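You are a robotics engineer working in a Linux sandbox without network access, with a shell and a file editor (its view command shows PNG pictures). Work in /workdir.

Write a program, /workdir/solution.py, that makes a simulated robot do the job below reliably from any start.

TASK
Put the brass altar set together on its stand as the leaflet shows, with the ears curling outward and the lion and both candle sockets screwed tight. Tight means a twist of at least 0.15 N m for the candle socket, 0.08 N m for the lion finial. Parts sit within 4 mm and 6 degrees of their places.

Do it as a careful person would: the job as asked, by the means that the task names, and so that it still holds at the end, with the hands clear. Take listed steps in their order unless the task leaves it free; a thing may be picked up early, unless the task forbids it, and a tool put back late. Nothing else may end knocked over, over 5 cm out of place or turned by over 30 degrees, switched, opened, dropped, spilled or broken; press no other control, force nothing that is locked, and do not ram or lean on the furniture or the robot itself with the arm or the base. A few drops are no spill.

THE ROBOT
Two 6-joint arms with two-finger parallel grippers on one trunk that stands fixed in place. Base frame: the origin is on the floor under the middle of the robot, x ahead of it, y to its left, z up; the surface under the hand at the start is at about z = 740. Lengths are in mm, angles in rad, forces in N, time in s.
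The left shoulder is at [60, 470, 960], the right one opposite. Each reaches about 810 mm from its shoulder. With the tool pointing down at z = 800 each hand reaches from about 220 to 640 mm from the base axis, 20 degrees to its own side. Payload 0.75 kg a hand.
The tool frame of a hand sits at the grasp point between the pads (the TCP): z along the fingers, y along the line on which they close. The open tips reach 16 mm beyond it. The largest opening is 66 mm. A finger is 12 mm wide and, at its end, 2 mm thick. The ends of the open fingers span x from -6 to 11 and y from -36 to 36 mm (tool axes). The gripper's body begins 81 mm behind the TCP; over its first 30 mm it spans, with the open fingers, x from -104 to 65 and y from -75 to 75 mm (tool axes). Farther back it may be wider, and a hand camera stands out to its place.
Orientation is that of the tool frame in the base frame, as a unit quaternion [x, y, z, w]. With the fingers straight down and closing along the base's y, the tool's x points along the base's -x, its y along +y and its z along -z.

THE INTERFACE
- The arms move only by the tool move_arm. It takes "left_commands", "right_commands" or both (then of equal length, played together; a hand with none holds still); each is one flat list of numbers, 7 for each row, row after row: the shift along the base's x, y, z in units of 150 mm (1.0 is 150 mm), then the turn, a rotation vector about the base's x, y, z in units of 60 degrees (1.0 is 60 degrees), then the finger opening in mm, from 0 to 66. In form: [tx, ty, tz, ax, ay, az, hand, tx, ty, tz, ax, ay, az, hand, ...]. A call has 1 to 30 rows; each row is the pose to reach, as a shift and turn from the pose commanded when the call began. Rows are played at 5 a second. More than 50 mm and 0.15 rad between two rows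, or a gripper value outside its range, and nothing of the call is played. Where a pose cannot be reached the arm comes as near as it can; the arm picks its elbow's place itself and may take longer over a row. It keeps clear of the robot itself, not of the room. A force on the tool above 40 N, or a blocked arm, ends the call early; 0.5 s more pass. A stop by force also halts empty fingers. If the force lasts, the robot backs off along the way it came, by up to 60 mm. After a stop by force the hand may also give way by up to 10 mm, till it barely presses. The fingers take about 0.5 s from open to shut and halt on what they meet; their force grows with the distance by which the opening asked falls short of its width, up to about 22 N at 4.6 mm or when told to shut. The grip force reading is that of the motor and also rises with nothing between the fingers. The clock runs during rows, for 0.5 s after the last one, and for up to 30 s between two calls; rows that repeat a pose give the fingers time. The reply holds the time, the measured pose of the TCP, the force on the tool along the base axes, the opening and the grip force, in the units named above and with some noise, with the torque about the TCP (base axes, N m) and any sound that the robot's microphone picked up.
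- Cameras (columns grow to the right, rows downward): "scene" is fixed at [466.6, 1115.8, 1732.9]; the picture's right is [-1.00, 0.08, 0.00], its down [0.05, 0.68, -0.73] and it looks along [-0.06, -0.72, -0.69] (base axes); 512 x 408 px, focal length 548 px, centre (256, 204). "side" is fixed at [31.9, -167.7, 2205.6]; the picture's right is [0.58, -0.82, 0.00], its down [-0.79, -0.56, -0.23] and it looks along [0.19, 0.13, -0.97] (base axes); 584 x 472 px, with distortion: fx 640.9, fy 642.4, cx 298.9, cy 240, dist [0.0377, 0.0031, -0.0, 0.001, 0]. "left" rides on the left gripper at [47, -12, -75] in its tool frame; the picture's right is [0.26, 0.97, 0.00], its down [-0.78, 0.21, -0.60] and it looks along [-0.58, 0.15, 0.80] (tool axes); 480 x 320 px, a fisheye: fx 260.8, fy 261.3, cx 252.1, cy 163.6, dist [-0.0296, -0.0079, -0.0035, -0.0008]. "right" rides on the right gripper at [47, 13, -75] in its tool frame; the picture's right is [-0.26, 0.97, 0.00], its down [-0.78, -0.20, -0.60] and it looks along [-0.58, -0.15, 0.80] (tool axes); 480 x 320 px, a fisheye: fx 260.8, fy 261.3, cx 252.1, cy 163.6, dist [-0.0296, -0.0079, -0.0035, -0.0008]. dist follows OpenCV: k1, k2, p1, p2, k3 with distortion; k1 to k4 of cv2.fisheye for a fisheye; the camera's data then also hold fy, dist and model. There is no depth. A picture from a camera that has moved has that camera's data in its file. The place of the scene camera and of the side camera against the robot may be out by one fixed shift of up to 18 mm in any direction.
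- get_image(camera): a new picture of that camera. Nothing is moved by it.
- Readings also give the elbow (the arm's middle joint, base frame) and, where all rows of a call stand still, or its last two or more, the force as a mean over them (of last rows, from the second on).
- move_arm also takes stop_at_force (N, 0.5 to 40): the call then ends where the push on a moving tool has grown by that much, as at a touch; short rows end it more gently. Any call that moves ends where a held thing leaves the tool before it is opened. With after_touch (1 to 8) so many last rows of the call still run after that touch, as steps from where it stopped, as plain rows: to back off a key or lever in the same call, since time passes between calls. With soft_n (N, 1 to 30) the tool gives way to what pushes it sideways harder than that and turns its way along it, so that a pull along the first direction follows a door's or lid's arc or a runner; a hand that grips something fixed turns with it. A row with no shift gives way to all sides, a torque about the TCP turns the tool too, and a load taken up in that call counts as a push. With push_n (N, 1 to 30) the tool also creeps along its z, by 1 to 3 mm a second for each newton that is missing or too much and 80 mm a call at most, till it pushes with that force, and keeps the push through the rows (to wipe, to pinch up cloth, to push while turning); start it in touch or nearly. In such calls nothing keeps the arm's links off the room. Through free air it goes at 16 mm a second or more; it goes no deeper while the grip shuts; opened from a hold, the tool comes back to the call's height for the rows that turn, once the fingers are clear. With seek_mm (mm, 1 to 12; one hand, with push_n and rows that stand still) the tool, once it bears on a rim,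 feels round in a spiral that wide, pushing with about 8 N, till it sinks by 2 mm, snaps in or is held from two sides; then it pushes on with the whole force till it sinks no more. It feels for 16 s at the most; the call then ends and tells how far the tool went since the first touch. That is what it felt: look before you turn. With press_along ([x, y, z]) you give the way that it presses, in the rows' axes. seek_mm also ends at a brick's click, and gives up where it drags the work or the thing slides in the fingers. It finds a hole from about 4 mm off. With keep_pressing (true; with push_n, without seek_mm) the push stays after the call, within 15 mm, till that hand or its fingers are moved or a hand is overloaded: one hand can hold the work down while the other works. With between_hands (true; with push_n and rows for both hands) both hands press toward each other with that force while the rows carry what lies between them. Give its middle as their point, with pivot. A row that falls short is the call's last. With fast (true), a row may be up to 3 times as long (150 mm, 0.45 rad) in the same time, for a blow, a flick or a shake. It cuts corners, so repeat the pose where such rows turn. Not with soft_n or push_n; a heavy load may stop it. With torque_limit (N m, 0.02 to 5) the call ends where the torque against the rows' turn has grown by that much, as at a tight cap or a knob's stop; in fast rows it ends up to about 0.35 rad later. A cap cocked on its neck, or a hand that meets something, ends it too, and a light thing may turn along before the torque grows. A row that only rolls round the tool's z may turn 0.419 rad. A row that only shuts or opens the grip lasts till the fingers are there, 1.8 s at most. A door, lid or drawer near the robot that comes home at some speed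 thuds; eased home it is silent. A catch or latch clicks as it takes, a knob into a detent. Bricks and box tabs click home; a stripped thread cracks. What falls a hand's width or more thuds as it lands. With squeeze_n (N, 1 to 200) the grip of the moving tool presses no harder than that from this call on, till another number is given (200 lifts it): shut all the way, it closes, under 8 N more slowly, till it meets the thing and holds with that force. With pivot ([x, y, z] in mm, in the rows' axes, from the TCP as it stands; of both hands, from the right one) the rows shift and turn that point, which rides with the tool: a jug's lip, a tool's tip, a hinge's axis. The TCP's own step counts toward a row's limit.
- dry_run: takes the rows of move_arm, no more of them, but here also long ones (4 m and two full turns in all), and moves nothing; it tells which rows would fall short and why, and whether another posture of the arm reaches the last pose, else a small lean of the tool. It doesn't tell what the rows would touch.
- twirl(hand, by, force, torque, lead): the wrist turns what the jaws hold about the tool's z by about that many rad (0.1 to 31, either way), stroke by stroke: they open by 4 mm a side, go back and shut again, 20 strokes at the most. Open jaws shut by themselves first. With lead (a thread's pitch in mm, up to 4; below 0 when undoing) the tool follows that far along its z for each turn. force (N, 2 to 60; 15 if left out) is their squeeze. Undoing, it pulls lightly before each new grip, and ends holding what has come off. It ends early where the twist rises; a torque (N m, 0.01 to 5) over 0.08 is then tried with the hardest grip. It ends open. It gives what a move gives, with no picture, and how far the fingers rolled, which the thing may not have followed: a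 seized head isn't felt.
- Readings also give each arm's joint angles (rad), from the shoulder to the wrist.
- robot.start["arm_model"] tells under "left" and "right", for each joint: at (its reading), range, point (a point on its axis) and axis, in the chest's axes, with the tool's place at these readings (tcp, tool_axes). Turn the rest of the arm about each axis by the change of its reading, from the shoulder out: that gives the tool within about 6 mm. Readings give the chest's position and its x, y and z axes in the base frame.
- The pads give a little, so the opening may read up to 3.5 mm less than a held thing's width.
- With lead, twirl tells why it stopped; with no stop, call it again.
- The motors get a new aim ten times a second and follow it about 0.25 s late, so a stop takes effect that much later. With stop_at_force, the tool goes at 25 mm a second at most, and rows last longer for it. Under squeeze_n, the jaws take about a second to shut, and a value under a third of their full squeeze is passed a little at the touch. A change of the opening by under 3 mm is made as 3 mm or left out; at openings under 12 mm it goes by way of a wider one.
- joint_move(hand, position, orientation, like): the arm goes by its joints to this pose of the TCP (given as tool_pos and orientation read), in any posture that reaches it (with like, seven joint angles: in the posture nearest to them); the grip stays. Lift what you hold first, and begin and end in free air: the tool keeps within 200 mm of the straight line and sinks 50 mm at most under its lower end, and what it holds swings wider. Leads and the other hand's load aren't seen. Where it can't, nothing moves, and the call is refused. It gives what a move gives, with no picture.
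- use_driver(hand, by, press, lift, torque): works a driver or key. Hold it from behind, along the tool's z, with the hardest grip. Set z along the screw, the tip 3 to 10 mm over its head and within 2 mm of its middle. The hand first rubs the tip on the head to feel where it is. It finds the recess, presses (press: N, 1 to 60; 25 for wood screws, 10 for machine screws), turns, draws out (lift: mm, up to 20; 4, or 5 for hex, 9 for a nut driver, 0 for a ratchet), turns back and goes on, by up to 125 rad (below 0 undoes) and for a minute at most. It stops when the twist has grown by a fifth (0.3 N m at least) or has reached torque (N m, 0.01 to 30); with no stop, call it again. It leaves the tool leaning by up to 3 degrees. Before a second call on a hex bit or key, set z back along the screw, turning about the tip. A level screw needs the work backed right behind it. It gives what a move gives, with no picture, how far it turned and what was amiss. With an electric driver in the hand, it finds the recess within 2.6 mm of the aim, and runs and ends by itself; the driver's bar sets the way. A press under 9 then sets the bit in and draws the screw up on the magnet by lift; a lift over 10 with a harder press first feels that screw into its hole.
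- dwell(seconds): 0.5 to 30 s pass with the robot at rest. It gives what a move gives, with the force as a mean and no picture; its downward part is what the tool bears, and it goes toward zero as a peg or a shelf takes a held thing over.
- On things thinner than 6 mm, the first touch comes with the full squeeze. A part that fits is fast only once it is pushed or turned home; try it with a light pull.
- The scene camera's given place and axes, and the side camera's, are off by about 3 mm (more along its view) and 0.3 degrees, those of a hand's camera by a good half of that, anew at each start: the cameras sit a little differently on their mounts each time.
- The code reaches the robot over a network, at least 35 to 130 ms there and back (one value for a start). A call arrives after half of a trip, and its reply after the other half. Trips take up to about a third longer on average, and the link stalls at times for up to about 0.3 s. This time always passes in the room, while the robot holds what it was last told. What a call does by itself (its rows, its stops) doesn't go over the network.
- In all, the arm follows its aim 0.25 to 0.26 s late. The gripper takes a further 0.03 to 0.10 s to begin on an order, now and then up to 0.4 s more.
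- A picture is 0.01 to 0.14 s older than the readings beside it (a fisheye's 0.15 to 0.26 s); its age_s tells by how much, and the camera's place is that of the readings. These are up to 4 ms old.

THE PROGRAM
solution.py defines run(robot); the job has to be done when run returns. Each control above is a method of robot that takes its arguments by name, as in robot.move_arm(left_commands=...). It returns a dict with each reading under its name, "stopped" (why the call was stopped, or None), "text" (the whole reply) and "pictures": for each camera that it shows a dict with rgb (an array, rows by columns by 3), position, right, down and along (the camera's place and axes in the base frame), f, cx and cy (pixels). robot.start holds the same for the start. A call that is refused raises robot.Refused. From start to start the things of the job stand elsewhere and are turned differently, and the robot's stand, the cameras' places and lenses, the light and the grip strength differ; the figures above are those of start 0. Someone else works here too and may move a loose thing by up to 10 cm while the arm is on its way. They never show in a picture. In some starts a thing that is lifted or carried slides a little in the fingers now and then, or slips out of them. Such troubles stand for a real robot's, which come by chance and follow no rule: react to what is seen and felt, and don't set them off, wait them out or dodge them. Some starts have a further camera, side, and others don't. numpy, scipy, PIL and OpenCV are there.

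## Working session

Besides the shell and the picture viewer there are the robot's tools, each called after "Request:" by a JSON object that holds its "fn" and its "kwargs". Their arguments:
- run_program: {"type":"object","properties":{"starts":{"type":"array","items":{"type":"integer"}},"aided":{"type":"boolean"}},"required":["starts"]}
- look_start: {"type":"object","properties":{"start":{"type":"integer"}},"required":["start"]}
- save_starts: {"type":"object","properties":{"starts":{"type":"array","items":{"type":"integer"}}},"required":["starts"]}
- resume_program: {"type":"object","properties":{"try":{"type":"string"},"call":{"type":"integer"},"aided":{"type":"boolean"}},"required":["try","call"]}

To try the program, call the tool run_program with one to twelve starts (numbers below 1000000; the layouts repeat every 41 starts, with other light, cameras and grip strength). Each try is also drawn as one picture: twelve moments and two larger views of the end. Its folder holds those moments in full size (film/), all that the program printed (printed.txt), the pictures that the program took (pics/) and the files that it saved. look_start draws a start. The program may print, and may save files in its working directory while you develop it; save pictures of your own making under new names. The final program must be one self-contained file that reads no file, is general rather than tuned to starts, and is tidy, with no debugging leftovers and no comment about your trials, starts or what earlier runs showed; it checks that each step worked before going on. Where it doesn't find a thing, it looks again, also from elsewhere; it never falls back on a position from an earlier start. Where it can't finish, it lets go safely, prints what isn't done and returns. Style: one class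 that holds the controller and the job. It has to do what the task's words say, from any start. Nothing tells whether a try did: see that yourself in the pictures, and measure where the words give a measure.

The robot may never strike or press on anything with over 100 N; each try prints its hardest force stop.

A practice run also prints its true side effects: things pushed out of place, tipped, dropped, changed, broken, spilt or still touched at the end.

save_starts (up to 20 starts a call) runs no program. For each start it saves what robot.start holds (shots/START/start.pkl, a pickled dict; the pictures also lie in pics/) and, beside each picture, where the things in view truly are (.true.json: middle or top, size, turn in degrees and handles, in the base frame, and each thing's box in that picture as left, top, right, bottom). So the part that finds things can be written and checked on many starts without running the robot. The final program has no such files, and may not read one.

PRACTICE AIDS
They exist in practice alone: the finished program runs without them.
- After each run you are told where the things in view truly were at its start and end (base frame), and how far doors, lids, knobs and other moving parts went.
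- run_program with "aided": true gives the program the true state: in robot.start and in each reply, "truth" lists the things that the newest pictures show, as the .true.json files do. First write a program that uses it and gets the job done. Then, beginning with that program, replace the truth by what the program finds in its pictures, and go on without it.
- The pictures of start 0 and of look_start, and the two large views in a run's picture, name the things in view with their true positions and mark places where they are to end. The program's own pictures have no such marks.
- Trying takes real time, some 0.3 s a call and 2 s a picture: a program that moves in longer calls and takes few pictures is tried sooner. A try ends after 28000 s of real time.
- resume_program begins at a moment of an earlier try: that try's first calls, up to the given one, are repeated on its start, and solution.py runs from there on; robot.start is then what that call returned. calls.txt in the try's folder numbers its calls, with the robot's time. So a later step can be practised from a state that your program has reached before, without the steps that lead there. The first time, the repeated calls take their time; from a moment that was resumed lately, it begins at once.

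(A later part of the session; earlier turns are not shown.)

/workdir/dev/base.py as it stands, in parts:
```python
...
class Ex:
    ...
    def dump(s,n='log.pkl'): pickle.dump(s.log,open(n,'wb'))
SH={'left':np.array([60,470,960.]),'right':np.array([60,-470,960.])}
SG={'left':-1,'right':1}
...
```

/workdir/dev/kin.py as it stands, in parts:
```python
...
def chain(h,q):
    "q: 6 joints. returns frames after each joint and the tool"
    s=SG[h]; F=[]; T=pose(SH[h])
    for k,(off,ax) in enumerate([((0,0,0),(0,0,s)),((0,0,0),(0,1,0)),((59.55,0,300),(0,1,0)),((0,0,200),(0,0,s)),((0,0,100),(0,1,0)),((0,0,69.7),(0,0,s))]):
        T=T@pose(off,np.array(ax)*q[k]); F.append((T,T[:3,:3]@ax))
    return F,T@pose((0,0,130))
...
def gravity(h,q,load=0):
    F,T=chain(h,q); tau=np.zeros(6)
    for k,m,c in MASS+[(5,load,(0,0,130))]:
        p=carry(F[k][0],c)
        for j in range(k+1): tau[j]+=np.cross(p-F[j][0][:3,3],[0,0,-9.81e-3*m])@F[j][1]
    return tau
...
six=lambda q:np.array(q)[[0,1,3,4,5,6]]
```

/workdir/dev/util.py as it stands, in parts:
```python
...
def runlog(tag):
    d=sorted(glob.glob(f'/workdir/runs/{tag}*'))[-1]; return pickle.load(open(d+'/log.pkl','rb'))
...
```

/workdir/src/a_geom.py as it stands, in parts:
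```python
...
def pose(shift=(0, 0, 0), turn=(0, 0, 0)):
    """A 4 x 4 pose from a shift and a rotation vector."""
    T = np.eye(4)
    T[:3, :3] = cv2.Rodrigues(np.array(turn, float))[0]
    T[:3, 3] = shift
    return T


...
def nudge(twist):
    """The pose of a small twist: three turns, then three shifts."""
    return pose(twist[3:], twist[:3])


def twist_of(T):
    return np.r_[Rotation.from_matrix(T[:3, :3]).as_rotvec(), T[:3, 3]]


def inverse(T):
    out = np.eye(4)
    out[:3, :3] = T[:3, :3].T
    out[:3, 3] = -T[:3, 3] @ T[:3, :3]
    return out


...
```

```bash
cd /workdir/dev && for f in util.py geo.py base.py draw.py shapes.py ba.py fit1.py kin.py an1.py an2.py; do echo "#### $f"; cat $f; done; echo; cat ../solution.py
```

```text
#### util.py
import pickle, json, glob, os, numpy as np, cv2
def start(n): return pickle.load(open(f'/workdir/shots/{n}/start.pkl','rb'))
def truth(n):
    out=[]
    for f in sorted(glob.glob(f'/workdir/shots/{n}/pics/*.true.json')):
        for t in json.load(open(f))['things']:
            if not any(t['name']==o['name'] and t['centre']==o['centre'] for o in out): out.append(t)
    return out
def save(name,rgb,s=1):
    if s!=1: rgb=cv2.resize(rgb,None,fx=s,fy=s,interpolation=cv2.INTER_CUBIC)
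    cv2.imwrite('/workdir/v/'+name,rgb[...,::-1])
def runlog(tag):
    d=sorted(glob.glob(f'/workdir/runs/{tag}*'))[-1]; return pickle.load(open(d+'/log.pkl','rb'))
def pics(L):
    out=[]; last=L[0]
    for r in L[1:]:
        if 'left_tool_pos' in r: last=r
        for c,p in r.get('pictures',{}).items(): out.append((c,p,last,r))
    return out
def grid(ims,n):
    ims=list(ims)
    while len(ims)%n: ims.append(ims[0]*0)
    return np.vstack([np.hstack(ims[i:i+n]) for i in range(0,len(ims),n)])
#### geo.py
import numpy as np, cv2
from scipy.spatial.transform import Rotation as Rot
def rv(w): return cv2.Rodrigues(np.asarray(w,float))[0]
class Cam:
    def __init__(s,p):
        s.d=p; s.p=np.array(p['position'],float)
        R=np.array([p['right'],p['down'],p['along']],float).T
        u,_,vt=np.linalg.svd(R); s.R=u@vt
        s.f=np.array([p['f'],p.get('fy',p['f'])]); s.c=np.array([p['cx'],p['cy']]); s.k=np.array(p.get('dist',[0]*5),float); s.model=p.get('model','pin')
        s.rgb=p.get('rgb')
    def pc(s,X):
        x,y,z=X[...,0],X[...,1],X[...,2]; k=s.k
        if s.model=='fisheye':
            r=np.hypot(x,y)+1e-9; t=np.arctan2(r,z); t2=t*t
            g=t*(1+t2*(k[0]+t2*(k[1]+t2*(k[2]+t2*k[3]))))/r
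            return np.stack([x*g,y*g],-1)*s.f+s.c
        x=x/z;y=y/z;r2=x*x+y*y; g=1+r2*(k[0]+r2*(k[1]+r2*k[4]))
        return np.stack([x*g+2*k[2]*x*y+k[3]*(r2+2*x*x),y*g+k[2]*(r2+2*y*y)+2*k[3]*x*y],-1)*s.f+s.c
    def proj(s,X): return s.pc((np.asarray(X,float)-s.p)@s.R)
    def rayc(s,uv):
        m=(np.asarray(uv,float)-s.c)/s.f; k=s.k
        if s.model=='fisheye':
            rd=np.linalg.norm(m,axis=-1)+1e-9; t=rd.copy()
            for _ in range(12):
                t2=t*t; t=rd/(1+t2*(k[0]+t2*(k[1]+t2*(k[2]+t2*k[3]))))
            return np.concatenate([m*(np.sin(t)/rd)[...,None],np.cos(t)[...,None]],-1)
        x=m.copy()
        for _ in range(8):
            X=np.concatenate([x,np.ones_like(x[...,:1])],-1); x=x+m-(s.pc(X)-s.c)/s.f
        X=np.concatenate([x,np.ones_like(x[...,:1])],-1); return X/np.linalg.norm(X,axis=-1,keepdims=True)
    def ray(s,uv): return s.rayc(uv)@s.R.T
    def onz(s,uv,z):
        d=s.ray(uv); return s.p+d*((z-s.p[2])/d[...,2])[...,None]
def tri(cams,uvs):
    A=np.zeros((3,3));b=np.zeros(3)
    for c,u in zip(cams,uvs):
        d=c.ray(u); M=np.eye(3)-np.outer(d,d); A+=M; b+=M@c.p
    return np.linalg.solve(A,b)
class Kin:
    def __init__(s,m,chest=np.array([0,0,960.])):
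        s.at=np.array(m['at']); s.pt=np.array(m['point'])+chest; s.ax=np.array(m['axis']); s.tcp=np.array(m['tcp'])+chest
        s.T=np.array(m['tool_axes']).T; s.rng=np.array(m['range'])
    def fk(s,q,full=False):
        R=np.eye(3);t=np.zeros(3);P=[];A=[]
        for i in range(7):
            P.append(R@s.pt[i]+t);A.append(R@s.ax[i])
            Ri=rv(s.ax[i]/max(1e-9,np.linalg.norm(s.ax[i]))*(q[i]-s.at[i])); t=R@(s.pt[i]-Ri@s.pt[i])+t; R=R@Ri
        if full: return R@s.tcp+t,R@s.T,np.array(P),np.array(A)
        return R@s.tcp+t,R@s.T
#### base.py
import numpy as np, pickle, time, os, sys
from scipy.spatial.transform import Rotation as Rot
np.set_printoptions(precision=2, suppress=True, linewidth=200)
DOWN=np.diag([-1.,1.,-1.])
def ori(yaw=0,pitch=0):
    "yaw deg about z; pitch deg: fingers lean forward (camera side lower)"
    return Rot.from_euler('z',yaw,degrees=True).as_matrix()@Rot.from_euler('y',-pitch,degrees=True).as_matrix()@DOWN
class Ex:
    def __init__(s,robot):
        s.r=robot; s.last=robot.start; s.log=[robot.start]; s.grip={'left':66,'right':66}
    def pose(s,h):
        return np.array(s.last[h+'_tool_pos']),Rot.from_quat(s.last[h+'_orientation']).as_matrix()
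    def call(s,name,**k):
        t=time.time(); r=getattr(s.r,name)(**k); r['wall']=time.time()-t; r['call']=(name,k)
        if 'left_tool_pos' in r: s.last=r
        s.log.append(r); return r
    def rel(s,h,d,w=(0,0,0),g=None,step=40,hold=0,**k):
        d=np.array(d,float); w=np.array(w,float)
        if g is not None: s.grip[h]=g
        n=int(max(1,np.ceil(np.linalg.norm(d)/step),np.ceil(np.linalg.norm(w)/0.13)))
        rows=[]
        for i in list(range(1,n+1))+[n]*hold:
            rows+=[*(d*i/n/150),*(w*i/n/np.radians(60)),s.grip[h]]
        return s.call('move_arm',**{h+'_commands':[float(x) for x in rows]},**k)
    def go(s,h,p,R=None,**k):
        p0,R0=s.pose(h)
        w=np.zeros(3) if R is None else Rot.from_matrix(R@R0.T).as_rotvec()
        return s.rel(h,np.array(p)-p0,w,**k)
    def pic(s,c):
        r=s.call('get_image',camera=c); return r
    def dump(s,n='log.pkl'): pickle.dump(s.log,open(n,'wb'))
SH={'left':np.array([60,470,960.]),'right':np.array([60,-470,960.])}
SG={'left':-1,'right':1}
CAMP={'left':np.array([47,-12.5,-75.]),'right':np.array([47,12.5,-75.])}
LO=np.array([-3.054,-1.815,0,0.2,-3.054,-1.8326,-3.054]); HI=np.array([3.054,1.2217,0,3.1067,3.054,2.199,3.054])
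def Rz(a): c,s=np.cos(a),np.sin(a); return np.array([[c,-s,0],[s,c,0],[0,0,1.]])
def Ry(a): c,s=np.cos(a),np.sin(a); return np.array([[c,0,s],[0,1,0],[-s,0,c]])
def ik(h,p,R):
    w=p-199.7*R[:,2]-SH[h]; az=np.arctan2(w[1],w[0]); d=np.linalg.norm(w); a=np.hypot(59.55,300); b=300; off=np.arctan2(59.55,300)
    c=(d*d-a*a-b*b)/(2*a*b)
    if abs(c)>1: return None
    e=np.arccos(c); q1=np.arctan2(np.hypot(w[0],w[1]),w[2])-np.arctan2(b*np.sin(e),a+b*np.cos(e))-off; q3=e+off
    M=(Rz(az)@Ry(q1+q3)).T@R
    q5=np.arccos(np.clip(M[2,2],-1,1)); q4=np.arctan2(M[1,2],M[0,2]); q6=np.arctan2(M[2,1],-M[2,0]); s=SG[h]
    q=np.array([s*az,q1,0,q3,s*q4,q5,s*q6])
    return q if np.all(q>=LO) and np.all(q<=HI) else None
def radial(h,p): return np.degrees(np.arctan2(p[1]-SH[h][1],p[0]-SH[h][0]))
def jm(e,h,p,R):
    q=ik(h,np.array(p,float),R)
    if q is None: print('noik',h,p); return None
    try: return e.call('joint_move',hand=h,position=[float(x) for x in p],orientation=[float(x) for x in Rot.from_matrix(R).as_quat()],like=[float(x) for x in q])
    except e.r.Refused as x: print('refused',x); return None
def view(h,target,dist,yaw,pitch,roll=0,ang=25):
    "tool pose such that target is dist from the camera, ang deg off the tool axis"
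    R=ori(yaw,pitch)@Rz(np.radians(roll)); c=CAMP[h]; u=np.array([-c[0],-c[1],0]); u/=np.linalg.norm(u)
    a=np.radians(ang); x=c+dist*(u*np.sin(a)+np.array([0,0,np.cos(a)]))
    return np.array(target,float)-R@x,R
def body_pts():
    P=[[x,y,z] for x in np.linspace(-104,65,8) for y in np.linspace(-75,75,7) for z in (-81,-111)]
    P+=[[0,s*(34+k*0.4),16-k] for s in (-1,1) for k in np.linspace(0,90,10)]
    P+=[[47+x,y,-65] for x in (-15,15) for y in (-25,0,25)]
    return np.array(P,float)
BP=body_pts()
def clear(p,R,T):
    X=BP@R.T+p; m=(X[:,2]-740).min()
    for t in T:
        c=np.array(t['centre']); a=np.radians(t['yaw']); Y=(X-c)@Rz(a); s=np.array(t['size'])/2
        if t['name']=='candlestick foot': s=np.array([15,15,82])
        m=min(m,np.linalg.norm(np.maximum(abs(Y)-s,0),axis=1).min())
    return m
def reach(e,h,p,R,n=2):
    for i in range(n):
        e.go(h,p,R,hold=2)
def hop(e,h,p,R):
    p0,R0=e.pose(h)
    up=lambda p,R: next((p+np.array([0,0,dz]) for dz in np.arange(max(0,990-p[2]),-1,-20) if ik(h,p+np.array([0,0,dz]),R) is not None),p)
    if np.linalg.norm(p0-p)>150: e.go(h,up(p0,R0),R0); r=jm(e,h,up(p,R),R)
    else: r=jm(e,h,p+[0,0,30],R)
    if r is None: return False
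    reach(e,h,p,R); return True
#### draw.py
import sys; sys.path.insert(0,'/workdir/src')
from a_geom import *
from util import *
from shapes import SH
NAME={'altar stand':'stand','candlestick foot':'foot','brass baluster':'baluster','wax catcher':'catcher','brass sleeve':'sleeve','altar candle':'candle','brass incense burner':'burner','burner ear':'ear','burner lid':'lid','candle socket':'socket'}
def overlay(cam,pts,s=3,box=None,cols=None):
    im=cv2.resize(cam.rgb,None,fx=s,fy=s,interpolation=cv2.INTER_CUBIC)
    for i,(u,v) in enumerate(pts):
        if abs(u)<2000 and abs(v)<2000: cv2.circle(im,(int((u+.5)*s*16-8),int((v+.5)*s*16-8)),16,(255,0,255) if cols is None else tuple(int(c) for c in cols[i]),-1,cv2.LINE_AA,4)
    if box is not None:
        im=cv2.copyMakeBorder(im,300*s,300*s,300*s,300*s,0); x,y,w=[int(b) for b in box]; im=im[(y-w+300)*s:(y+w+300)*s,(x-w+300)*s:(x+w+300)*s]
    return np.ascontiguousarray(im[::-1,::-1]) if cam.fisheye else im
#### shapes.py
from a_geom import *
# parametric shapes for fitting: name -> (params, builder)
def prof(p): return np.reshape(p,(-1,2))
def stand(p):
    a,b,z0,zf,cx,r,ra,rb,zr=p; top=31
    out=[loft([oblong(1,1,z0),oblong(a,b,z0),oblong(a,b,top),oblong(a-15,b-17,top)],WOOD,capped=False),
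      loft([oblong(ra+54,rb+22,top),oblong(ra,rb,top),oblong(ra,rb,zr),oblong(1,1,zr)],[WOOD,WOOD,RED],capped=False)]
    for s in (-1,1): out.append(turned([(r+15,top),(r,top),(r,zf),(1,zf)],[WOOD,WOOD,RED],48,at(s*cx),False))
    return out
def foot(p):
    return [turned(prof(p[:-2]),n=48), turned([(p[-2],38),(p[-2],p[-1])],STEEL,16)]
def bored(p,n=36):
    q=[tuple(x) for x in prof(p[:-1])]; r=p[-1]
    return [turned([(r,q[0][1])]+q+[(r,q[-1][1]),(r,q[-1][1]-14)],n=n)]
def catcher(p):
    return bored(p,48)
def socket(p):
    q=[tuple(x) for x in prof(p[:-2])]
    return [turned(q+[(p[-2],q[-1][1]),(p[-2],p[-1])])]
def candle(p): return [turned(prof(p),RED,24)]
def burner(p):
    pa,pb,ph,ex,ea,eb,e0,e1,ia,ib,lx,ly,lr=p[:13]
    out=[block(pa,pb,0,ph,BRASS),loft([oblong(*r) for r in np.reshape(p[13:],(-1,4))],BRASS)]
    for s in (-1,1):
        out.append(loft([oblong(ea,eb,e0),oblong(ea,eb,e1),oblong(ia,ib,e1),oblong(ia,ib,e1-17)],BRASS,at(s*ex)))
        for t in (-1,1): out.append(turned([(lr,ph),(lr,32)],n=12,place=at(s*lx,t*ly)))
    return out
def lid(p):
    return [loft([oblong(*r) for r in np.reshape(p[2:],(-1,4))],BRASS),turned([(p[0],30),(p[0],p[1])],STEEL,12)]
def rack(p): return [block(p[0],p[1],0,p[2],PINE)]
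def ear(p):
    t=p[0]; return [loft([[(x1,t,z1),(x0,t,z0),(x0,-t,z0),(x1,-t,z1)] for x0,z0,x1,z1 in np.reshape(p[1:],(-1,4))],BRASS)]
def lion(p):
    r,h,hr=p[:3]; out=[turned([(hr,5),(hr,0),(r,0),(r,h)])]
    B=np.reshape(p[3:],(-1,7))
    for i,b in enumerate(B):
        if i<len(B)-2: out.append(blob(b[0],0,*b[2:]))
        else:
            for s in (-1,1): out.append(blob(b[0],s*b[1],*b[2:]))
    return out
def finger(p):
    # rings along tool z for the +y finger with its pad at y=0: z, x back, x front, y out back, y out front
    return [loft([[(x1,y1,z),(x0,y1,z),(x0,y0,z),(x1,y0,z)] for z,x0,x1,y0,y1 in np.reshape(p,(-1,5))],DARK)]
SH={
'stand':(stand,[190,58,8,24,135,38.5,41,31,24]),
'foot':(foot,[36,0,36,5,32,8,32,10,27,15,20,22,13,30,10,35,13,37,13,40, 3,164]),
'baluster':(bored,[12,0,13,3,17,7,20,12,21,17,20,23,17,30,13,37,10,42,12,43,12,46, 4.2]),
'catcher':(catcher,[12,0,20,2,32,6,41,11,41,13,30,9,18,6,10,6,10,22,12,23,12,26, 4.2]),
'sleeve':(bored,[12,0,12,3,9,6,9,16,11.5,20,9,24,9,34,12,36,12,40, 4.2]),
'socket':(socket,[13,0,13,12,12,13,12,29,14.5,30,14.5,32, 9,14]),
'candle':(candle,[8,0,8,63,3,69]),
'burner':(burner,[39,29,6,60,8,7,50,72,5,4.5,28,19,5, 30,18,27,12, 45,31,38,18, 52,36,52,20, 52,36,60,20, 49,34,72,19, 40,28,86,16, 40,28,98,16, 42,30,100,17, 42,30,103,17, 37,25,103,14, 37,25,85,14]),
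'lid':(lid,[2.5,43, 36,24,0,13, 36,24,6,13, 40.5,28.5,6,16, 40.5,28.5,13,16, 35,24,20,14, 26,18,28,11, 13,10,35,7]),
'finger':(finger,[-80,-12,14,10,30, -58,-12,22,7,28, -45,-12,27,6,26, -35,-11,22,5,22, -28,-10,19,4,19, 16,-3,8,0,1]),
'rack':(rack,[100,26,25]),
}
FIX={'stand':[0,1],'foot':[1,19],'baluster':[1,21],'catcher':[1,21],'sleeve':[1,17],'socket':[1,11],'candle':[1],'lid':[4],'rack':[]}
#### ba.py
from draw import *
from b_see import *
import shapes, time
from scipy.linalg import solve
np.set_printoptions(precision=2,suppress=True,linewidth=200)
def toolT(l,h):
    T=np.eye(4); T[:3,:3]=Rotation.from_quat(l[h+'_orientation']).as_matrix(); T[:3,3]=l[h+'_tool_pos']; return T
def mirror(m):
    n=Rec(**vars(m)); n.V=m.V*[1,-1,1]; n.N=m.N*[1,-1,1]; n.Q=m.Q[:,::-1]; n.middle=m.middle*[1,-1,1]; return n
def loadpar():
    P={k:np.array(p,float) for k,(f,p) in shapes.SH.items()}
    if os.path.exists('par.pkl'):
        for k,v in pickle.load(open('par.pkl','rb')).items():
            if k in P and len(v)==len(P[k]): P[k]=v
    return P
def meshes(par):
    M={k:mesh(shapes.SH[k][0](p)) for k,p in par.items()}; M['finger2']=mirror(M['finger']); return M
def views(tag):
    out=[]
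    for c,p,l,r in pics(runlog(tag)):
        if c not in('left','right'): continue
        cam=prepare(read_camera(p)); cam.hand=c; cam.gap=l[c+'_finger_gap']; cam.mount=inverse(toolT(l,c))@cam.T; cam.q=np.array(l[c+'_joint angles']); cam.read=l; cam.reply=r; cam.run=tag
        out.append(cam)
    return out
def things(T):
    return [Rec(kind=NAME[t['name']],T=at(*t['centre'][:2],t['foot_top_z'][0],t['yaw']*DEG),free=[2,3,4]) for t in T if NAME[t['name']] in shapes.SH]
def bodies(cam,M,objs):
    W=inverse(cam.T); G=inverse(cam.mount)
    return [(M[o.kind],W@o.T) for o in objs]+[(M['finger'],G@at(y=cam.gap/2)),(M['finger2'],G@at(y=-cam.gap/2))]
def Jc(e): return -np.c_[cross(e.X,e.M),e.M]/e.size[:,None]
def Jo(e): return np.c_[cross(e.x,e.normal),e.normal]/e.size[:,None]
def align(cam,M,objs,span=8*DEG,pos=10):
    n=range(len(objs)); s=0
    if span:
        e=visible_edges(cam,bodies(cam,M,objs),n)
        if e is None: return 0
        w,s=best_turn(cam,e,span); cam.T=cam.T@pose(turn=w)
    for reach,sigs in ((12,(6,5,4,3)),(8,(4,3,2,1.5)),(5,(2,1.5,1,1))):
        e=visible_edges(cam,bodies(cam,M,objs),n)
        if e is None: return 0
        find_edges(cam,e,reach); J=Jc(e); d=np.zeros(6); Pi=np.diag([1/(3*DEG)**2]*3+[1/pos**2]*3)
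        for sg in sigs:
            o,w=match(e,J@d,sg); W=w/(sg*3)**2
            d=np.linalg.solve(J.T@(J*W[:,None])+Pi,J.T@(W*o))
        cam.T=cam.T@nudge(d)
    return w.mean()
def show(cam,M,objs,s=2,box=None,fingers=False):
    B=bodies(cam,M,objs); e=visible_edges(cam,B,range(len(objs)+2*fingers),2.5)
    if e is None: return overlay(cam,[],s,box)
    find_edges(cam,e,3); o,w=match(e,np.zeros(len(e.x)),1.0)
    return overlay(cam,e.uv,s,box,np.where(w[:,None]>0.2,[0,60,255],[255,0,255]))
def adjust(V,scenes,par,fit,sg=1.0,reach=4,sig_shape=0.7,verbose=True,hold=None):
    "one Gauss-Newton round on cameras, objects, shapes. scenes: run -> objs"
    M=meshes(par); idx={}; n=0
    def add(k,m):
        nonlocal n
        idx[k]=np.arange(n,n+m); n+=m
    D={}
    for k in fit:
        add(k,len(par[k])); D[k]=np.stack([(np.concatenate([r.reshape(-1,3) for r,_ in shapes.SH[k][0](par[k]+1e-3*np.eye(len(par[k]))[i])])-M[k].V)/1e-3 for i in range(len(par[k]))],-1)
    for r,objs in scenes.items():
        for o in objs: add(id(o),len(o.free))
    H=np.zeros((n,n)); g=np.zeros(n); back=[]; stat={}
    for cam in V:
        objs=[o for o in scenes[cam.run] if getattr(o,'during',None) is None or o.during[0]<=cam.read['clock']<=o.during[1]]
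        e=visible_edges(cam,bodies(cam,M,objs),range(len(objs)))
        if e is None: continue
        find_edges(cam,e,reach); o,w=match(e,np.zeros(len(e.x)),sg); W=w/sg**2/4
        J=np.zeros((len(o),n)); jo=Jo(e); C=Jc(e)
        for b,ob in enumerate(objs):
            s=np.flatnonzero(e.body==b)
            if not len(s): continue
            J[np.ix_(s,idx[id(ob)])]=jo[s][:,ob.free]
            if ob.kind in D:
                d=D[ob.kind][e.edge[s,0]]*(1-e.share[s,None,None])+D[ob.kind][e.edge[s,1]]*e.share[s,None,None]
                J[np.ix_(s,idx[ob.kind])]=np.einsum('nk,nkp->np',e.normal[s],d)/e.size[s,None]
            a=stat.setdefault(ob.kind,np.zeros(4)); a+=[len(s),w[s].sum(),(w[s]*o[s]).sum(),(w[s]*o[s]**2).sum()]
        u=np.flatnonzero(abs(J).sum(0)>0); J=J[:,u]
        A=np.linalg.inv(C.T@(C*W[:,None])+np.diag([1/(1*DEG)**2]*3+[1/3**2]*3)); Bm=J.T@(C*W[:,None]); gc=C.T@(W*o)
        H[np.ix_(u,u)]+=J.T@(J*W[:,None])-Bm@A@Bm.T; g[u]+=J.T@(W*o)-Bm@A@gc; back.append((cam,A,Bm,gc,u)); cam.cov=A; cam.q_fit=w.mean()
    for k in fit:
        i=idx[k]; p0=np.array(shapes.SH[k][1],float); pw=np.full(len(i),1/3.**2)
        for j in shapes.FIX.get(k,[]): pw[j]=1e5
        H[i,i]+=1/sig_shape**2+pw; g[i]+=pw*(p0-par[k])
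    for r,objs in scenes.items():
        for o in objs:
            i=idx[id(o)]; H[i,i]+=np.array([1/(5*DEG)**2]*3+[1/3**2]*3)[o.free]
            if getattr(o,'T0',None) is not None:
                pw=np.array([1/(0.4*DEG)**2]*3+[1/0.3**2]*3)[o.free]; H[i,i]+=pw; g[i]+=pw*twist_of(inverse(o.T)@o.T0)[o.free]
    x=solve(H,g,assume_a='pos')
    for k in fit: par[k]=par[k]+x[idx[k]]
    for r,objs in scenes.items():
        for o in objs:
            t=np.zeros(6); t[o.free]=x[idx[id(o)]]; o.T=o.T@nudge(t)
    for cam,A,Bm,gc,u in back: cam.T=cam.T@nudge(A@(gc-Bm.T@x[u]))
    if verbose: print(' '.join(f"{k}:{a[1]/a[0]:.2f}/{a[2]/a[1]:+.2f}/{np.sqrt(a[3]/a[1]):.2f}" for k,a in stat.items()))
#### fit1.py
from ba import *
runs={'007_start0':0,'009_start3':3,'009_start5':5,'009_start8':8,'009_start12':12}
par=loadpar(); M=meshes(par); V=[]; scenes={}
for r,n in runs.items():
    objs=things(truth(n))
    if n==0: objs=[o for o in objs if not(o.kind=='sleeve' and o.T[1,3]>300) and o.kind!='candle']
    for o in objs:
        o.T0=o.T.copy()
        if o.kind not in('stand','burner','lid'): o.free=[3,4]
    scenes[r]=objs
    for c in views(r):
        q=align(c,M,objs,10*DEG)
        if q>0.22: V.append(c)
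        else: print('drop',r,round(q,2),end='; ')
fit=[k for k in par if k not in('finger','rack')]
for sg,reach in ((2,7),(1.5,5),(1.5,5),(1,4),(1,4),(1,4),(.8,3),(.8,3)):
    adjust(V,scenes,par,fit,sg,reach)
for k in fit: print(k,par[k])
pickle.dump(par,open('par.pkl','wb'))
for c in V: del c.colour,c.stuff,c.valid; c.reply=None
pickle.dump((V,scenes),open('ba1.pkl','wb'))
#### kin.py
from ba import *
from base import SH,SG,Rz,Ry
def chain(h,q):
    "q: 6 joints. returns frames after each joint and the tool"
    s=SG[h]; F=[]; T=pose(SH[h])
    for k,(off,ax) in enumerate([((0,0,0),(0,0,s)),((0,0,0),(0,1,0)),((59.55,0,300),(0,1,0)),((0,0,200),(0,0,s)),((0,0,100),(0,1,0)),((0,0,69.7),(0,0,s))]):
        T=T@pose(off,np.array(ax)*q[k]); F.append((T,T[:3,:3]@ax))
    return F,T@pose((0,0,130))
MASS=[(1,0.7926,(20.7,0,226.5)),(2,0.3222,(0,0,105.7)),(3,0.4148,(0,0,51.3)),(4,0.1154,(-10.6,0,46.7)),(5,0.4216,(-34,0,24.4)),(5,0.1726,(5,0,75))]
def gravity(h,q,load=0):
    F,T=chain(h,q); tau=np.zeros(6)
    for k,m,c in MASS+[(5,load,(0,0,130))]:
        p=carry(F[k][0],c)
        for j in range(k+1): tau[j]+=np.cross(p-F[j][0][:3,3],[0,0,-9.81e-3*m])@F[j][1]
    return tau
def jac(h,q,T):
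    "body twist at frame T per joint"
    F,_=chain(h,q); W=inverse(T)
    return np.array([np.r_[W[:3,:3]@a,np.cross(carry(W,f[:3,3]),W[:3,:3]@a)] for f,a in F]).T
six=lambda q:np.array(q)[[0,1,3,4,5,6]]
#### an1.py
from kin import *
V,scenes=pickle.load(open('ba1.pkl','rb'))
for run in ('009_start3','009_start12'):
  for h in ('left',):
    C=[c for c in V if c.run==run and c.hand==h and c.q_fit>0.3]
    rows=[]
    for c in C:
        q=six(c.q); J=jac(h,q,c.given); e=twist_of(inverse(c.given)@c.T); Ji=np.linalg.inv(J)
        dq=Ji@e; sd=np.sqrt(np.diag(Ji@c.cov@Ji.T))
        tool=c.T@inverse(c.mount); tr=c.given@inverse(c.mount)
        rows.append(np.r_[q/DEG,gravity(h,q)[1:],dq/DEG,sd.max()/DEG,tool[:3,3]-tr[:3,3]])
    rows=np.array(rows); rows=rows[np.argsort(rows[:,9])]
    print(run,h,C[0].mount[:3,3])
    for r in rows: print(' '.join(f'{x:4.0f}' for x in r[:6]),'|',' '.join(f'{x:5.2f}' for x in r[6:11]),'|',' '.join(f'{x:5.1f}' for x in r[11:18]),'|',' '.join(f'{x:5.1f}' for x in r[18:]))
#### an2.py
from kin import *
from scipy.optimize import least_squares
V,scenes=pickle.load(open('ba1.pkl','rb'))
GR={'off':6,'mrot':3,'mpos':3,'bpos':3,'brot':2,'len':4,'comp':5,'sin':6,'cos':6,'lash':6,'gl':5}
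SIG={'off':5*DEG,'mrot':1*DEG,'mpos':3,'bpos':15,'brot':3*DEG,'len':5,'comp':2*DEG,'sin':2*DEG,'cos':2*DEG,'lash':1*DEG,'gl':1*DEG}
def model(h,c,p):
    g=lambda k:p.get(k,np.zeros(GR[k]))
    q=c.q6+g('off')+np.r_[0,g('comp')*c.tau[1:]]+g('sin')*np.sin(c.q6)+g('cos')*np.cos(c.q6)+np.r_[0,g('gl')*np.tanh(c.tau[1:]/0.03)]+g('lash')*c.dir
    s=SG[h]; T=pose(SH[h]+g('bpos'),np.r_[g('brot'),0]); L=g('len')
    for k,(off,ax) in enumerate([((0,0,0),(0,0,s)),((L[3],0,0),(0,1,0)),((59.55+L[2],0,300+L[0]),(0,1,0)),((0,0,200+L[1]),(0,0,s)),((0,0,100),(0,1,0)),((0,0,199.7),(0,0,s))]):
        T=T@pose(off,np.array(ax)*q[k])
    return T@c.fix@c.mount@nudge(np.r_[g('mrot'),g('mpos')])
def fit(h,C,groups,show=False):
    def un(x):
        p={};i=0
        for k in groups: p[k]=x[i:i+GR[k]]*SIG[k]; i+=GR[k]
        return p
    def res(x,raw=False):
        p=un(x); E=[twist_of(inverse(model(h,c,p))@c.T) for c in C]
        if raw: return np.array(E)
        return np.r_[np.concatenate([c.W@e for c,e in zip(C,E)]),x]
    r=least_squares(res,np.zeros(sum(GR[k] for k in groups)),loss='soft_l1',f_scale=2,max_nfev=8)
    E=res(r.x,True); p=un(r.x)
    print(f"{'+'.join(groups):40s} chi {2*r.cost/len(C)/6:.2f} rot {np.median(np.linalg.norm(E[:,:3],axis=1))/DEG:.2f} pos {np.median(np.linalg.norm(E[:,3:],axis=1)):.2f}", ' '.join(f"{k}{np.round(v/(1 if k in('mpos','bpos','len') else DEG),2)}" for k,v in p.items()) if show else '')
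    return p,E
def prep(run,h):
    C=[c for c in V if c.run==run and c.hand==h and c.q_fit>0.28]
    L=runlog(run); reads=[r for r in L if 'clock' in r]
    for c in C:
        c.q6=six(c.q); c.tau=gravity(h,c.q6); c.fix=inverse(chain(h,c.q6)[1])@c.given@inverse(c.mount)
        c.W=np.linalg.cholesky(np.linalg.inv(c.cov+np.diag([(.05*DEG)**2]*3+[.15**2]*3))).T
        i=[r['clock'] for r in reads].index(c.read['clock']); d=np.zeros(6)
        for r0,r1 in zip(reads[:i],reads[1:i+1]): d=np.clip(d+(six(r1[h+'_joint angles'])-six(r0[h+'_joint angles']))/0.005,-1,1)
        c.dir=d
    return C
if __name__=='__main__':
  for run,h in (('009_start12','left'),('009_start3','left'),('009_start5','right')):
    C=prep(run,h); print(run,h,len(C))
    b=['off','mrot','mpos']
    fit(h,C,b)
    for k in ('bpos','brot','len','comp','sin','cos','lash','gl'): fit(h,C,b+[k])
    fit(h,C,b+['bpos','brot','comp','len'],True)

import sys; sys.path.insert(0,'/workdir/dev')
from base import *
from geo import Cam
import cv2
def run(robot):
    e=Ex(robot); T=robot.start['truth']; rng=np.random.default_rng(int(T[0]['centre'][0]))
    st=T[0]; a=np.radians(st['yaw']); ax=np.array([np.cos(a),np.sin(a),0])
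    def ok(p,R):
        X=BP@R.T+p
        return clear(p,R,T)>22 and not np.any((X[:,0]<215)&(X[:,2]<870)) and X[:,0].max()<max(t['centre'][0] for t in T)+30
    def extra(h):
        cam=Cam(e.pic('side')['pictures']['side']); im=cam.rgb.astype(np.float32)+8
        m=((np.minimum(im[...,0]*1.25,im[...,1])/im[...,2]>1.35)&(im[...,1]>35)).astype(np.uint8)
        k,lab,s,ce=cv2.connectedComponentsWithStats(m); out=[]
        for i in range(1,k):
            P=cam.onz(ce[i],755)
            if 120<s[i,4]<420 and 200<P[0]<st['centre'][0]+175 and -200<P[1]<400 and min(np.linalg.norm(P[:2]-t['centre'][:2]) for t in T[1:])>48: out.append(P)
        return out
    jm(e,'right',[200,-480,1080],ori(0)); jm(e,'left',[200,480,1080],ori(0))
    X=extra('side'); print(X)
    tg=[np.array(t['centre']) for t in T[1:]]+[np.array(st['centre'])+k*135*ax for k in (-1,0,1)]+X*2+[np.array(t['centre']) for t in T if 'ear' in t['name']]
    for h in ('left','right'):
        n=0
        for it in range(4000):
            if n>=30: break
            c=tg[rng.integers(len(tg))]
            if np.linalg.norm(c[:2]-SH[h][:2])>760: continue
            pitch=rng.uniform(-30,60); dy=rng.uniform(-70,70); roll=rng.choice([0,0,rng.uniform(-170,170)])
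            p,R=view(h,c,rng.choice([120,150,200,280]),radial(h,c)+dy,pitch,roll,rng.uniform(18,32))
            q=ik(h,p,R)
            if q is None or q[3]<0.35 or not ok(p,R): continue
            if hop(e,h,p,R): e.pic(h); n+=1
        e.go(h,e.pose(h)[0]+[0,0,100]); jm(e,h,[200,480*np.sign(SH[h][1]),1080],ori(0))
    for r in e.log[1:]:
        if r['stopped']: print(r['call'][0],r.get('clock'),r['stopped'][:90])
    e.dump()
```

View /workdir/start0/pics/000_scene.png

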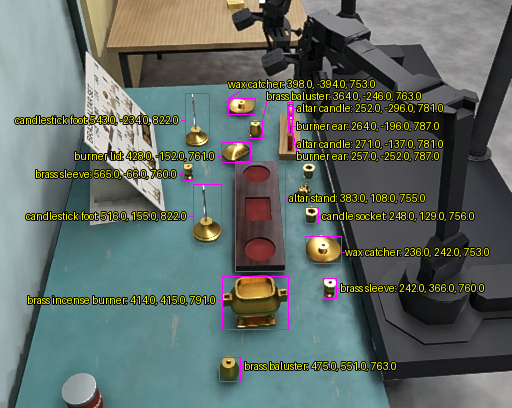

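```bash
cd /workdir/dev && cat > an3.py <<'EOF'
from kin import *
import os
if not os.path.exists('cal.pkl'):
    V,scenes=pickle.load(open('ba1.pkl','rb'))
    out={}
    for run in ('009_start3','009_start5','009_start8','009_start12','007_start0'):
        L=runlog(run); reads=[r for r in L if 'clock' in r]
        for h in ('left','right'):
            C=[]
            for c in V:
                if c.run==run and c.hand==h and c.q_fit>0.28:
                    i=[r['clock'] for r in reads].index(c.read['clock']); d=np.zeros(6)
                    for r0,r1 in zip(reads[:i],reads[1:i+1]): d=np.clip(d+(six(r1[h+'_joint angles'])-six(r0[h+'_joint angles']))/0.005,-1,1)
                    q6=six(c.q)
                    C.append(Rec(q6=q6,tau=gravity(h,q6),T=c.T,given=c.given,mount=c.mount,cov=c.cov,dir=d,fix=inverse(chain(h,q6)[1])@c.given@inverse(c.mount),clock=c.read['clock'],fit=c.q_fit))
            out[run,h]=C
    pickle.dump(out,open('cal.pkl','wb'))
D=pickle.load(open('cal.pkl','rb'))
GR={'off':6,'mrot':3,'mpos':3,'bpos':3,'brot':2,'len':4,'comp':5,'sin':6,'cos':6,'lash':6,'gl':5,'gain':6,'tw':8,'lat':4,'s2':6,'c2':6}
SIG={'off':5*DEG,'mrot':1*DEG,'mpos':3,'bpos':15,'brot':3*DEG,'len':5,'comp':2*DEG,'sin':2*DEG,'cos':2*DEG,'lash':1*DEG,'gl':1*DEG,'gain':2*DEG,'tw':1*DEG,'lat':3,'s2':DEG,'c2':DEG}
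def model(h,c,p):
    g=lambda k:p.get(k,np.zeros(GR[k]))
    q=c.q6+g('off')+np.r_[0,g('comp')*c.tau[1:]]+g('sin')*np.sin(c.q6)+g('cos')*np.cos(c.q6)+np.r_[0,g('gl')*np.tanh(c.tau[1:]/0.03)]+g('lash')*c.dir+g('gain')*c.q6+g('s2')*np.sin(2*c.q6)+g('c2')*np.cos(2*c.q6)
    s=SG[h]; T=pose(SH[h]+g('bpos'),np.r_[g('brot'),0]); L=g('len'); w=g('tw'); la=g('lat')
    tw=[(0,0,0),(w[0],0,0),(w[1],0,w[2]),(w[3],0,0),(w[4],0,0),(w[5],0,0)]
    for k,(off,ax) in enumerate([((0,0,0),(0,0,s)),((L[3],la[0],0),(0,1,0)),((59.55+L[2],0,300+L[0]),(0,1,0)),((la[1],0,200+L[1]),(0,0,s)),((la[2],0,100),(0,1,0)),((0,la[3],0),(0,0,s))]):
        T=T@pose(off,tw[k])@pose(turn=np.array(ax)*q[k])
    return T@pose((0,0,199.7))@c.fix@c.mount@nudge(np.r_[g('mrot'),g('mpos')])
def fit(h,C,groups,show=False,floor=(.05*DEG,.15),its=4,x0=None):
    def un(x):
        p={};i=0
        for k in groups: p[k]=x[i:i+GR[k]]*SIG[k]; i+=GR[k]
        return p
    W=np.array([np.linalg.cholesky(np.linalg.inv(c.cov+np.diag([floor[0]**2]*3+[floor[1]**2]*3))).T for c in C])
    raw=lambda x:np.array([twist_of(inverse(model(h,c,un(x)))@c.T) for c in C])
    n=sum(GR[k] for k in groups); x=np.zeros(n); J=None
    for it in range(its):
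        E=raw(x)
        if it<2: J=np.stack([(raw(x+1e-3*np.eye(n)[i])-E)/1e-3 for i in range(n)],-1); A=W@J
        r=np.einsum('nij,nj->ni',W,E); dx=np.zeros(n)
        for _ in range(10):
            m=np.linalg.norm(r+A@dx,axis=1); w=1/(1+(m/max(np.median(m)*2,3))**2) if (it or _) else np.ones(len(C))
            H=np.einsum('n,nia,nib->ab',w,A,A)+np.eye(n); dx=-np.linalg.solve(H,np.einsum('n,nia,ni->a',w,A,r)+x)
        x+=dx
    E=raw(x); p=un(x); m=np.linalg.norm(np.einsum('nij,nj->ni',W,E),axis=1)**2/6; sd=un(np.sqrt(np.diag(np.linalg.inv(H))))
    U=lambda k:1 if k in('mpos','bpos','len','lat') else DEG
    print(f"{'+'.join(groups):44s} chi {np.median(m):.2f} rot {np.median(np.linalg.norm(E[:,:3],axis=1))/DEG:.2f} pos {np.median(np.linalg.norm(E[:,3:],axis=1)):.2f}")
    if show:
        for k,v in p.items(): print('      ',k,np.round(v/U(k),2),'+-',np.round(sd[k]/U(k),2))
    return p,E
if __name__=='__main__':
  for run,h in (('009_start12','left'),('009_start3','left'),('009_start5','right')):
    C=D[run,h]; print(run,h,len(C), 'meas sd',np.median([np.sqrt(np.diag(c.cov)) for c in C],0)/([DEG]*3+[1]*3))
    b=['off','mrot','mpos','bpos']
    fit(h,C,b)
    for k in ('brot','len','comp','sin','cos','lash','gl','gain','tw','lat'): fit(h,C,b+[k])
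EOF
time python an3.py
```

```text
009_start12 left 29 meas sd [0.15 0.15 0.09 0.61 0.67 0.49]
off+mrot+mpos+bpos                           chi 2.91 rot 0.39 pos 1.60
off+mrot+mpos+bpos+brot                      chi 0.86 rot 0.21 pos 0.88
off+mrot+mpos+bpos+len                       chi 3.18 rot 0.42 pos 1.66
off+mrot+mpos+bpos+comp                      chi 2.83 rot 0.42 pos 1.63
off+mrot+mpos+bpos+sin                       chi 3.04 rot 0.36 pos 1.50
off+mrot+mpos+bpos+cos                       chi 3.53 rot 0.39 pos 1.54
off+mrot+mpos+bpos+lash                      chi 3.24 rot 0.41 pos 1.73
off+mrot+mpos+bpos+gl                        chi 3.01 rot 0.39 pos 1.61
off+mrot+mpos+bpos+gain                      chi 3.19 rot 0.41 pos 1.54
off+mrot+mpos+bpos+tw                        chi 1.89 rot 0.29 pos 1.27
off+mrot+mpos+bpos+lat                       chi 2.66 rot 0.33 pos 1.42
009_start3 left 30 meas sd [0.16 0.14 0.08 0.64 0.67 0.44]
off+mrot+mpos+bpos                           chi 1.36 rot 0.26 pos 1.16
off+mrot+mpos+bpos+brot                      chi 0.63 rot 0.17 pos 0.95
off+mrot+mpos+bpos+len                       chi 1.10 rot 0.24 pos 1.05
off+mrot+mpos+bpos+comp                      chi 1.14 rot 0.27 pos 1.18
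off+mrot+mpos+bpos+sin                       chi 1.10 rot 0.26 pos 1.13
off+mrot+mpos+bpos+cos                       chi 1.22 rot 0.24 pos 1.09
off+mrot+mpos+bpos+lash                      chi 1.20 rot 0.27 pos 1.12
off+mrot+mpos+bpos+gl                        chi 1.35 rot 0.27 pos 1.15
off+mrot+mpos+bpos+gain                      chi 1.16 rot 0.26 pos 1.12
off+mrot+mpos+bpos+tw                        chi 0.99 rot 0.25 pos 0.99
off+mrot+mpos+bpos+lat                       chi 1.16 rot 0.24 pos 1.13
009_start5 right 29 meas sd [0.14 0.15 0.11 0.69 0.75 0.62]
off+mrot+mpos+bpos                           chi 1.57 rot 0.35 pos 1.53
off+mrot+mpos+bpos+brot                      chi 0.52 rot 0.17 pos 0.84
off+mrot+mpos+bpos+len                       chi 1.44 rot 0.33 pos 1.65
off+mrot+mpos+bpos+comp                      chi 1.56 rot 0.30 pos 1.55
off+mrot+mpos+bpos+sin                       chi 1.44 rot 0.31 pos 1.48
off+mrot+mpos+bpos+cos                       chi 1.51 rot 0.33 pos 1.55
off+mrot+mpos+bpos+lash                      chi 1.67 rot 0.34 pos 1.52
off+mrot+mpos+bpos+gl                        chi 1.49 rot 0.33 pos 1.48
off+mrot+mpos+bpos+gain                      chi 1.46 rot 0.32 pos 1.54
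off+mrot+mpos+bpos+tw                        chi 1.49 rot 0.29 pos 1.31
off+mrot+mpos+bpos+lat                       chi 1.24 rot 0.29 pos 1.33
real	0m11.047s
user	0m10.605s
sys	0m0.425s
```

```bash
cd /workdir/dev && cat > an4.py <<'EOF'
from an3 import *
b=['off','mrot','mpos','bpos','brot']
for (run,h),C in D.items():
    if len(C)<12: continue
    print(run,h,len(C))
    fit(h,C,b,True)
for (run,h),C in D.items():
    if len(C)<25: continue
    print(run,h,len(C))
    for k in ('len','comp','sin','lash','gl','gain','tw','lat'):
        p,_=fit(h,C,b+[k]); print('        ',np.round(p[k]/(1 if k in('len','lat') else DEG),2))
EOF
time python an4.py > /tmp/o.txt; head -75 /tmp/o.txt; grep -A1 -E '\+(comp|lash|gl) ' /tmp/o.txt | grep -v '^--' | paste - - | sort -s -k1,1
```

```text
009_start3 left 30
off+mrot+mpos+bpos+brot                      chi 0.63 rot 0.17 pos 0.95
       off [ 0.16 -0.26 -0.34 -0.65  1.65  2.2 ] +- [0.02 0.08 0.05 0.02 0.04 0.93]
       mrot [ 0.22 -0.12 -0.11] +- [0.03 0.56 0.75]
       mpos [ 0.28 -0.51  1.23] +- [0.8  0.16 0.18]
       bpos [ 3.2  -1.16 -0.09] +- [0.23 0.19 0.41]
       brot [0.09 0.45] +- [0.05 0.05]
009_start3 right 29
off+mrot+mpos+bpos+brot                      chi 0.49 rot 0.19 pos 1.05
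       off [ 1.16 -0.32 -0.66 -3.39  1.5  -4.23] +- [0.03 0.07 0.04 0.02 0.04 0.94]
       mrot [-0.    0.22 -0.2 ] +- [0.03 0.56 0.75]
       mpos [-0.12 -1.11 -0.47] +- [0.83 0.21 0.22]
       bpos [2.27 1.52 0.19] +- [0.24 0.2  0.43]
       brot [-0.25  0.68] +- [0.04 0.06]
009_start5 left 30
off+mrot+mpos+bpos+brot                      chi 0.44 rot 0.19 pos 0.75
       off [ 0.67 -0.11 -0.72 -2.08  1.18  2.96] +- [0.02 0.08 0.05 0.02 0.03 0.93]
       mrot [ 0.08  0.09 -0.11] +- [0.03 0.56 0.75]
       mpos [-0.15 -1.35 -1.56] +- [0.83 0.18 0.16]
       bpos [ 1.47 -0.38  0.16] +- [0.24 0.16 0.37]
       brot [0.11 0.57] +- [0.04 0.05]
009_start5 right 29
off+mrot+mpos+bpos+brot                      chi 0.52 rot 0.17 pos 0.84
       off [ 0.3   0.7  -0.01 -0.73 -1.28 -2.76] +- [0.03 0.1  0.05 0.02 0.03 0.93]
       mrot [ 0.11 -0.03 -0.1 ] +- [0.03 0.56 0.75]
       mpos [-0.53  1.03 -3.39] +- [0.83 0.2  0.21]
       bpos [-4.84  0.52  1.35] +- [0.25 0.21 0.43]
       brot [ 0.01 -0.61] +- [0.05 0.06]
009_start8 left 28
off+mrot+mpos+bpos+brot                      chi 0.58 rot 0.18 pos 0.99
       off [ 0.57 -0.04  0.03 -1.91  0.5   0.16] +- [0.02 0.08 0.05 0.02 0.03 0.94]
       mrot [0.03 0.07 0.09] +- [0.03 0.56 0.75]
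       mpos [ 0.7   1.75 -0.57] +- [0.79 0.17 0.17]
       bpos [ 1.16 -1.82  0.08] +- [0.27 0.19 0.42]
       brot [-0.04  0.1 ] +- [0.04 0.06]
009_start8 right 30
off+mrot+mpos+bpos+brot                      chi 0.40 rot 0.12 pos 0.66
       off [-0.59 -0.11 -0.6   1.91  3.56 -2.2 ] +- [0.03 0.1  0.04 0.02 0.03 0.93]
       mrot [-0.06  0.01 -0.07] +- [0.03 0.56 0.75]
       mpos [ 1.36 -0.86 -4.35] +- [0.86 0.19 0.17]
       bpos [ 9.81 -2.96  0.78] +- [0.24 0.24 0.41]
       brot [0.18 0.56] +- [0.06 0.08]
009_start12 left 29
off+mrot+mpos+bpos+brot                      chi 0.86 rot 0.21 pos 0.88
       off [-1.62 -0.1   0.1   4.97  1.47 -2.23] +- [0.02 0.06 0.04 0.02 0.04 0.94]
       mrot [ 0.01 -0.    0.13] +- [0.03 0.56 0.75]
       mpos [-0.01  0.73 -0.08] +- [0.8  0.17 0.16]
       bpos [ 4.62  3.79 -0.02] +- [0.2  0.16 0.36]
       brot [-0.5   0.05] +- [0.03 0.05]
009_start12 right 29
off+mrot+mpos+bpos+brot                      chi 0.32 rot 0.11 pos 0.67
       off [ 0.67  0.38  0.08 -2.01  0.74  1.65] +- [0.03 0.07 0.04 0.02 0.03 0.94]
       mrot [ 0.19 -0.09 -0.11] +- [0.04 0.56 0.75]
       mpos [ 1.13  0.55 -1.04] +- [0.82 0.22 0.2 ]
       bpos [3.7  0.15 1.  ] +- [0.26 0.24 0.38]
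       brot [-0.1  -0.33] +- [0.05 0.06]
007_start0 left 17
off+mrot+mpos+bpos+brot                      chi 1.06 rot 0.28 pos 0.94
       off [-0.75  0.22 -0.44  2.69 -3.54  0.24] +- [0.03 0.09 0.04 0.03 0.03 0.94]
       mrot [0.02 0.02 0.06] +- [0.05 0.56 0.75]
       mpos [-0.46  1.08  0.83] +- [0.8  0.24 0.22]
       bpos [-14.63   4.17  -0.93] +- [0.27 0.22 0.43]
       brot [-0.12  0.05] +- [0.04 0.08]
007_start0 right 13
off+mrot+mpos+bpos+brot                      chi 0.45 rot 0.15 pos 0.76
       off [ 1.2   0.43 -0.06 -3.64  0.41 -3.01] +- [0.04 0.16 0.07 0.03 0.07 0.94]
       mrot [-0.02  0.04 -0.2 ] +- [0.06 0.56 0.75]
       mpos [ 0.22 -0.33 -4.38] +- [0.87 0.35 0.23]
       bpos [1.11 1.33 0.74] +- [0.41 0.37 0.68]
       brot [ 0.25 -0.21] +- [0.11 0.1 ]
009_start3 left 30
off+mrot+mpos+bpos+brot+len                  chi 0.43 rot 0.16 pos 0.83
         [ 0.27 -0.49  0.05  1.84]
off+mrot+mpos+bpos+brot+comp                 chi 0.50 rot 0.17 pos 0.93
         [-0.02  0.06 -0.   -0.01  0.89]
off+mrot+mpos+bpos+brot+comp                 chi 0.50 rot 0.17 pos 0.93	         [-0.02  0.06 -0.   -0.01  0.89]
off+mrot+mpos+bpos+brot+comp                 chi 0.52 rot 0.19 pos 1.04	         [ 0.   -0.    0.05 -0.1  -0.18]
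off+mrot+mpos+bpos+brot+comp                 chi 0.48 rot 0.16 pos 0.71	         [-0.    0.01 -0.02  0.03 -1.71]
off+mrot+mpos+bpos+brot+comp                 chi 0.46 rot 0.20 pos 0.88	         [ 0.01 -0.04 -0.2  -0.06  0.19]
off+mrot+mpos+bpos+brot+comp                 chi 0.56 rot 0.18 pos 1.01	         [-0.   -0.02 -0.04 -0.02  0.14]
off+mrot+mpos+bpos+brot+comp                 chi 0.42 rot 0.11 pos 0.68	         [-0.01  0.    0.11 -0.02 -0.4 ]
off+mrot+mpos+bpos+brot+comp                 chi 0.86 rot 0.20 pos 0.95	         [ 0.02 -0.04  0.   -0.1   0.62]
off+mrot+mpos+bpos+brot+comp                 chi 0.28 rot 0.09 pos 0.71	         [ 0.   -0.02 -0.11 -0.09 -0.51]
off+mrot+mpos+bpos+brot+gl                   chi 0.58 rot 0.17 pos 0.94	         [-0.01 -0.01 -0.01  0.01  0.03]
off+mrot+mpos+bpos+brot+gl                   chi 0.54 rot 0.19 pos 1.04	         [ 0.05 -0.02  0.02 -0.01 -0.  ]
off+mrot+mpos+bpos+brot+gl                   chi 0.54 rot 0.16 pos 0.73	         [-0.   -0.03  0.    0.02 -0.1 ]
off+mrot+mpos+bpos+brot+gl                   chi 0.47 rot 0.19 pos 0.86	         [ 0.02 -0.   -0.02 -0.02  0.01]
off+mrot+mpos+bpos+brot+gl                   chi 0.58 rot 0.18 pos 0.98	         [-0.   -0.   -0.01  0.   -0.  ]
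off+mrot+mpos+bpos+brot+gl                   chi 0.37 rot 0.11 pos 0.67	         [-0.   -0.02  0.02 -0.02 -0.03]
off+mrot+mpos+bpos+brot+gl                   chi 0.88 rot 0.21 pos 0.92	         [-0.    0.   -0.02 -0.05  0.01]
off+mrot+mpos+bpos+brot+gl                   chi 0.27 rot 0.11 pos 0.70	         [-0.05  0.    0.01 -0.01 -0.01]
off+mrot+mpos+bpos+brot+lash                 chi 0.57 rot 0.19 pos 0.95	         [-0.    0.02  0.13  0.01 -0.02 -0.03]
off+mrot+mpos+bpos+brot+lash                 chi 0.45 rot 0.20 pos 1.02	         [-0.01 -0.   -0.02 -0.   -0.02  0.  ]
off+mrot+mpos+bpos+brot+lash                 chi 0.48 rot 0.17 pos 0.73	         [-0.    0.    0.01  0.01  0.01  0.  ]
off+mrot+mpos+bpos+brot+lash                 chi 0.50 rot 0.19 pos 0.84	         [-0.    0.02 -0.01  0.01  0.01 -0.01]
off+mrot+mpos+bpos+brot+lash                 chi 0.61 rot 0.19 pos 0.99	         [-0.    0.    0.    0.    0.   -0.04]
off+mrot+mpos+bpos+brot+lash                 chi 0.35 rot 0.12 pos 0.60	         [-0.02 -0.   -0.01  0.02 -0.01 -0.  ]
off+mrot+mpos+bpos+brot+lash                 chi 1.14 rot 0.20 pos 0.84	         [ 0.01  0.1   0.13 -0.    0.06 -0.  ]
off+mrot+mpos+bpos+brot+lash                 chi 0.32 rot 0.10 pos 0.67	         [ 0.   -0.   -0.   -0.01  0.02 -0.01]
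real	0m22.357s
user	0m22.521s
sys	0m0.032s
```

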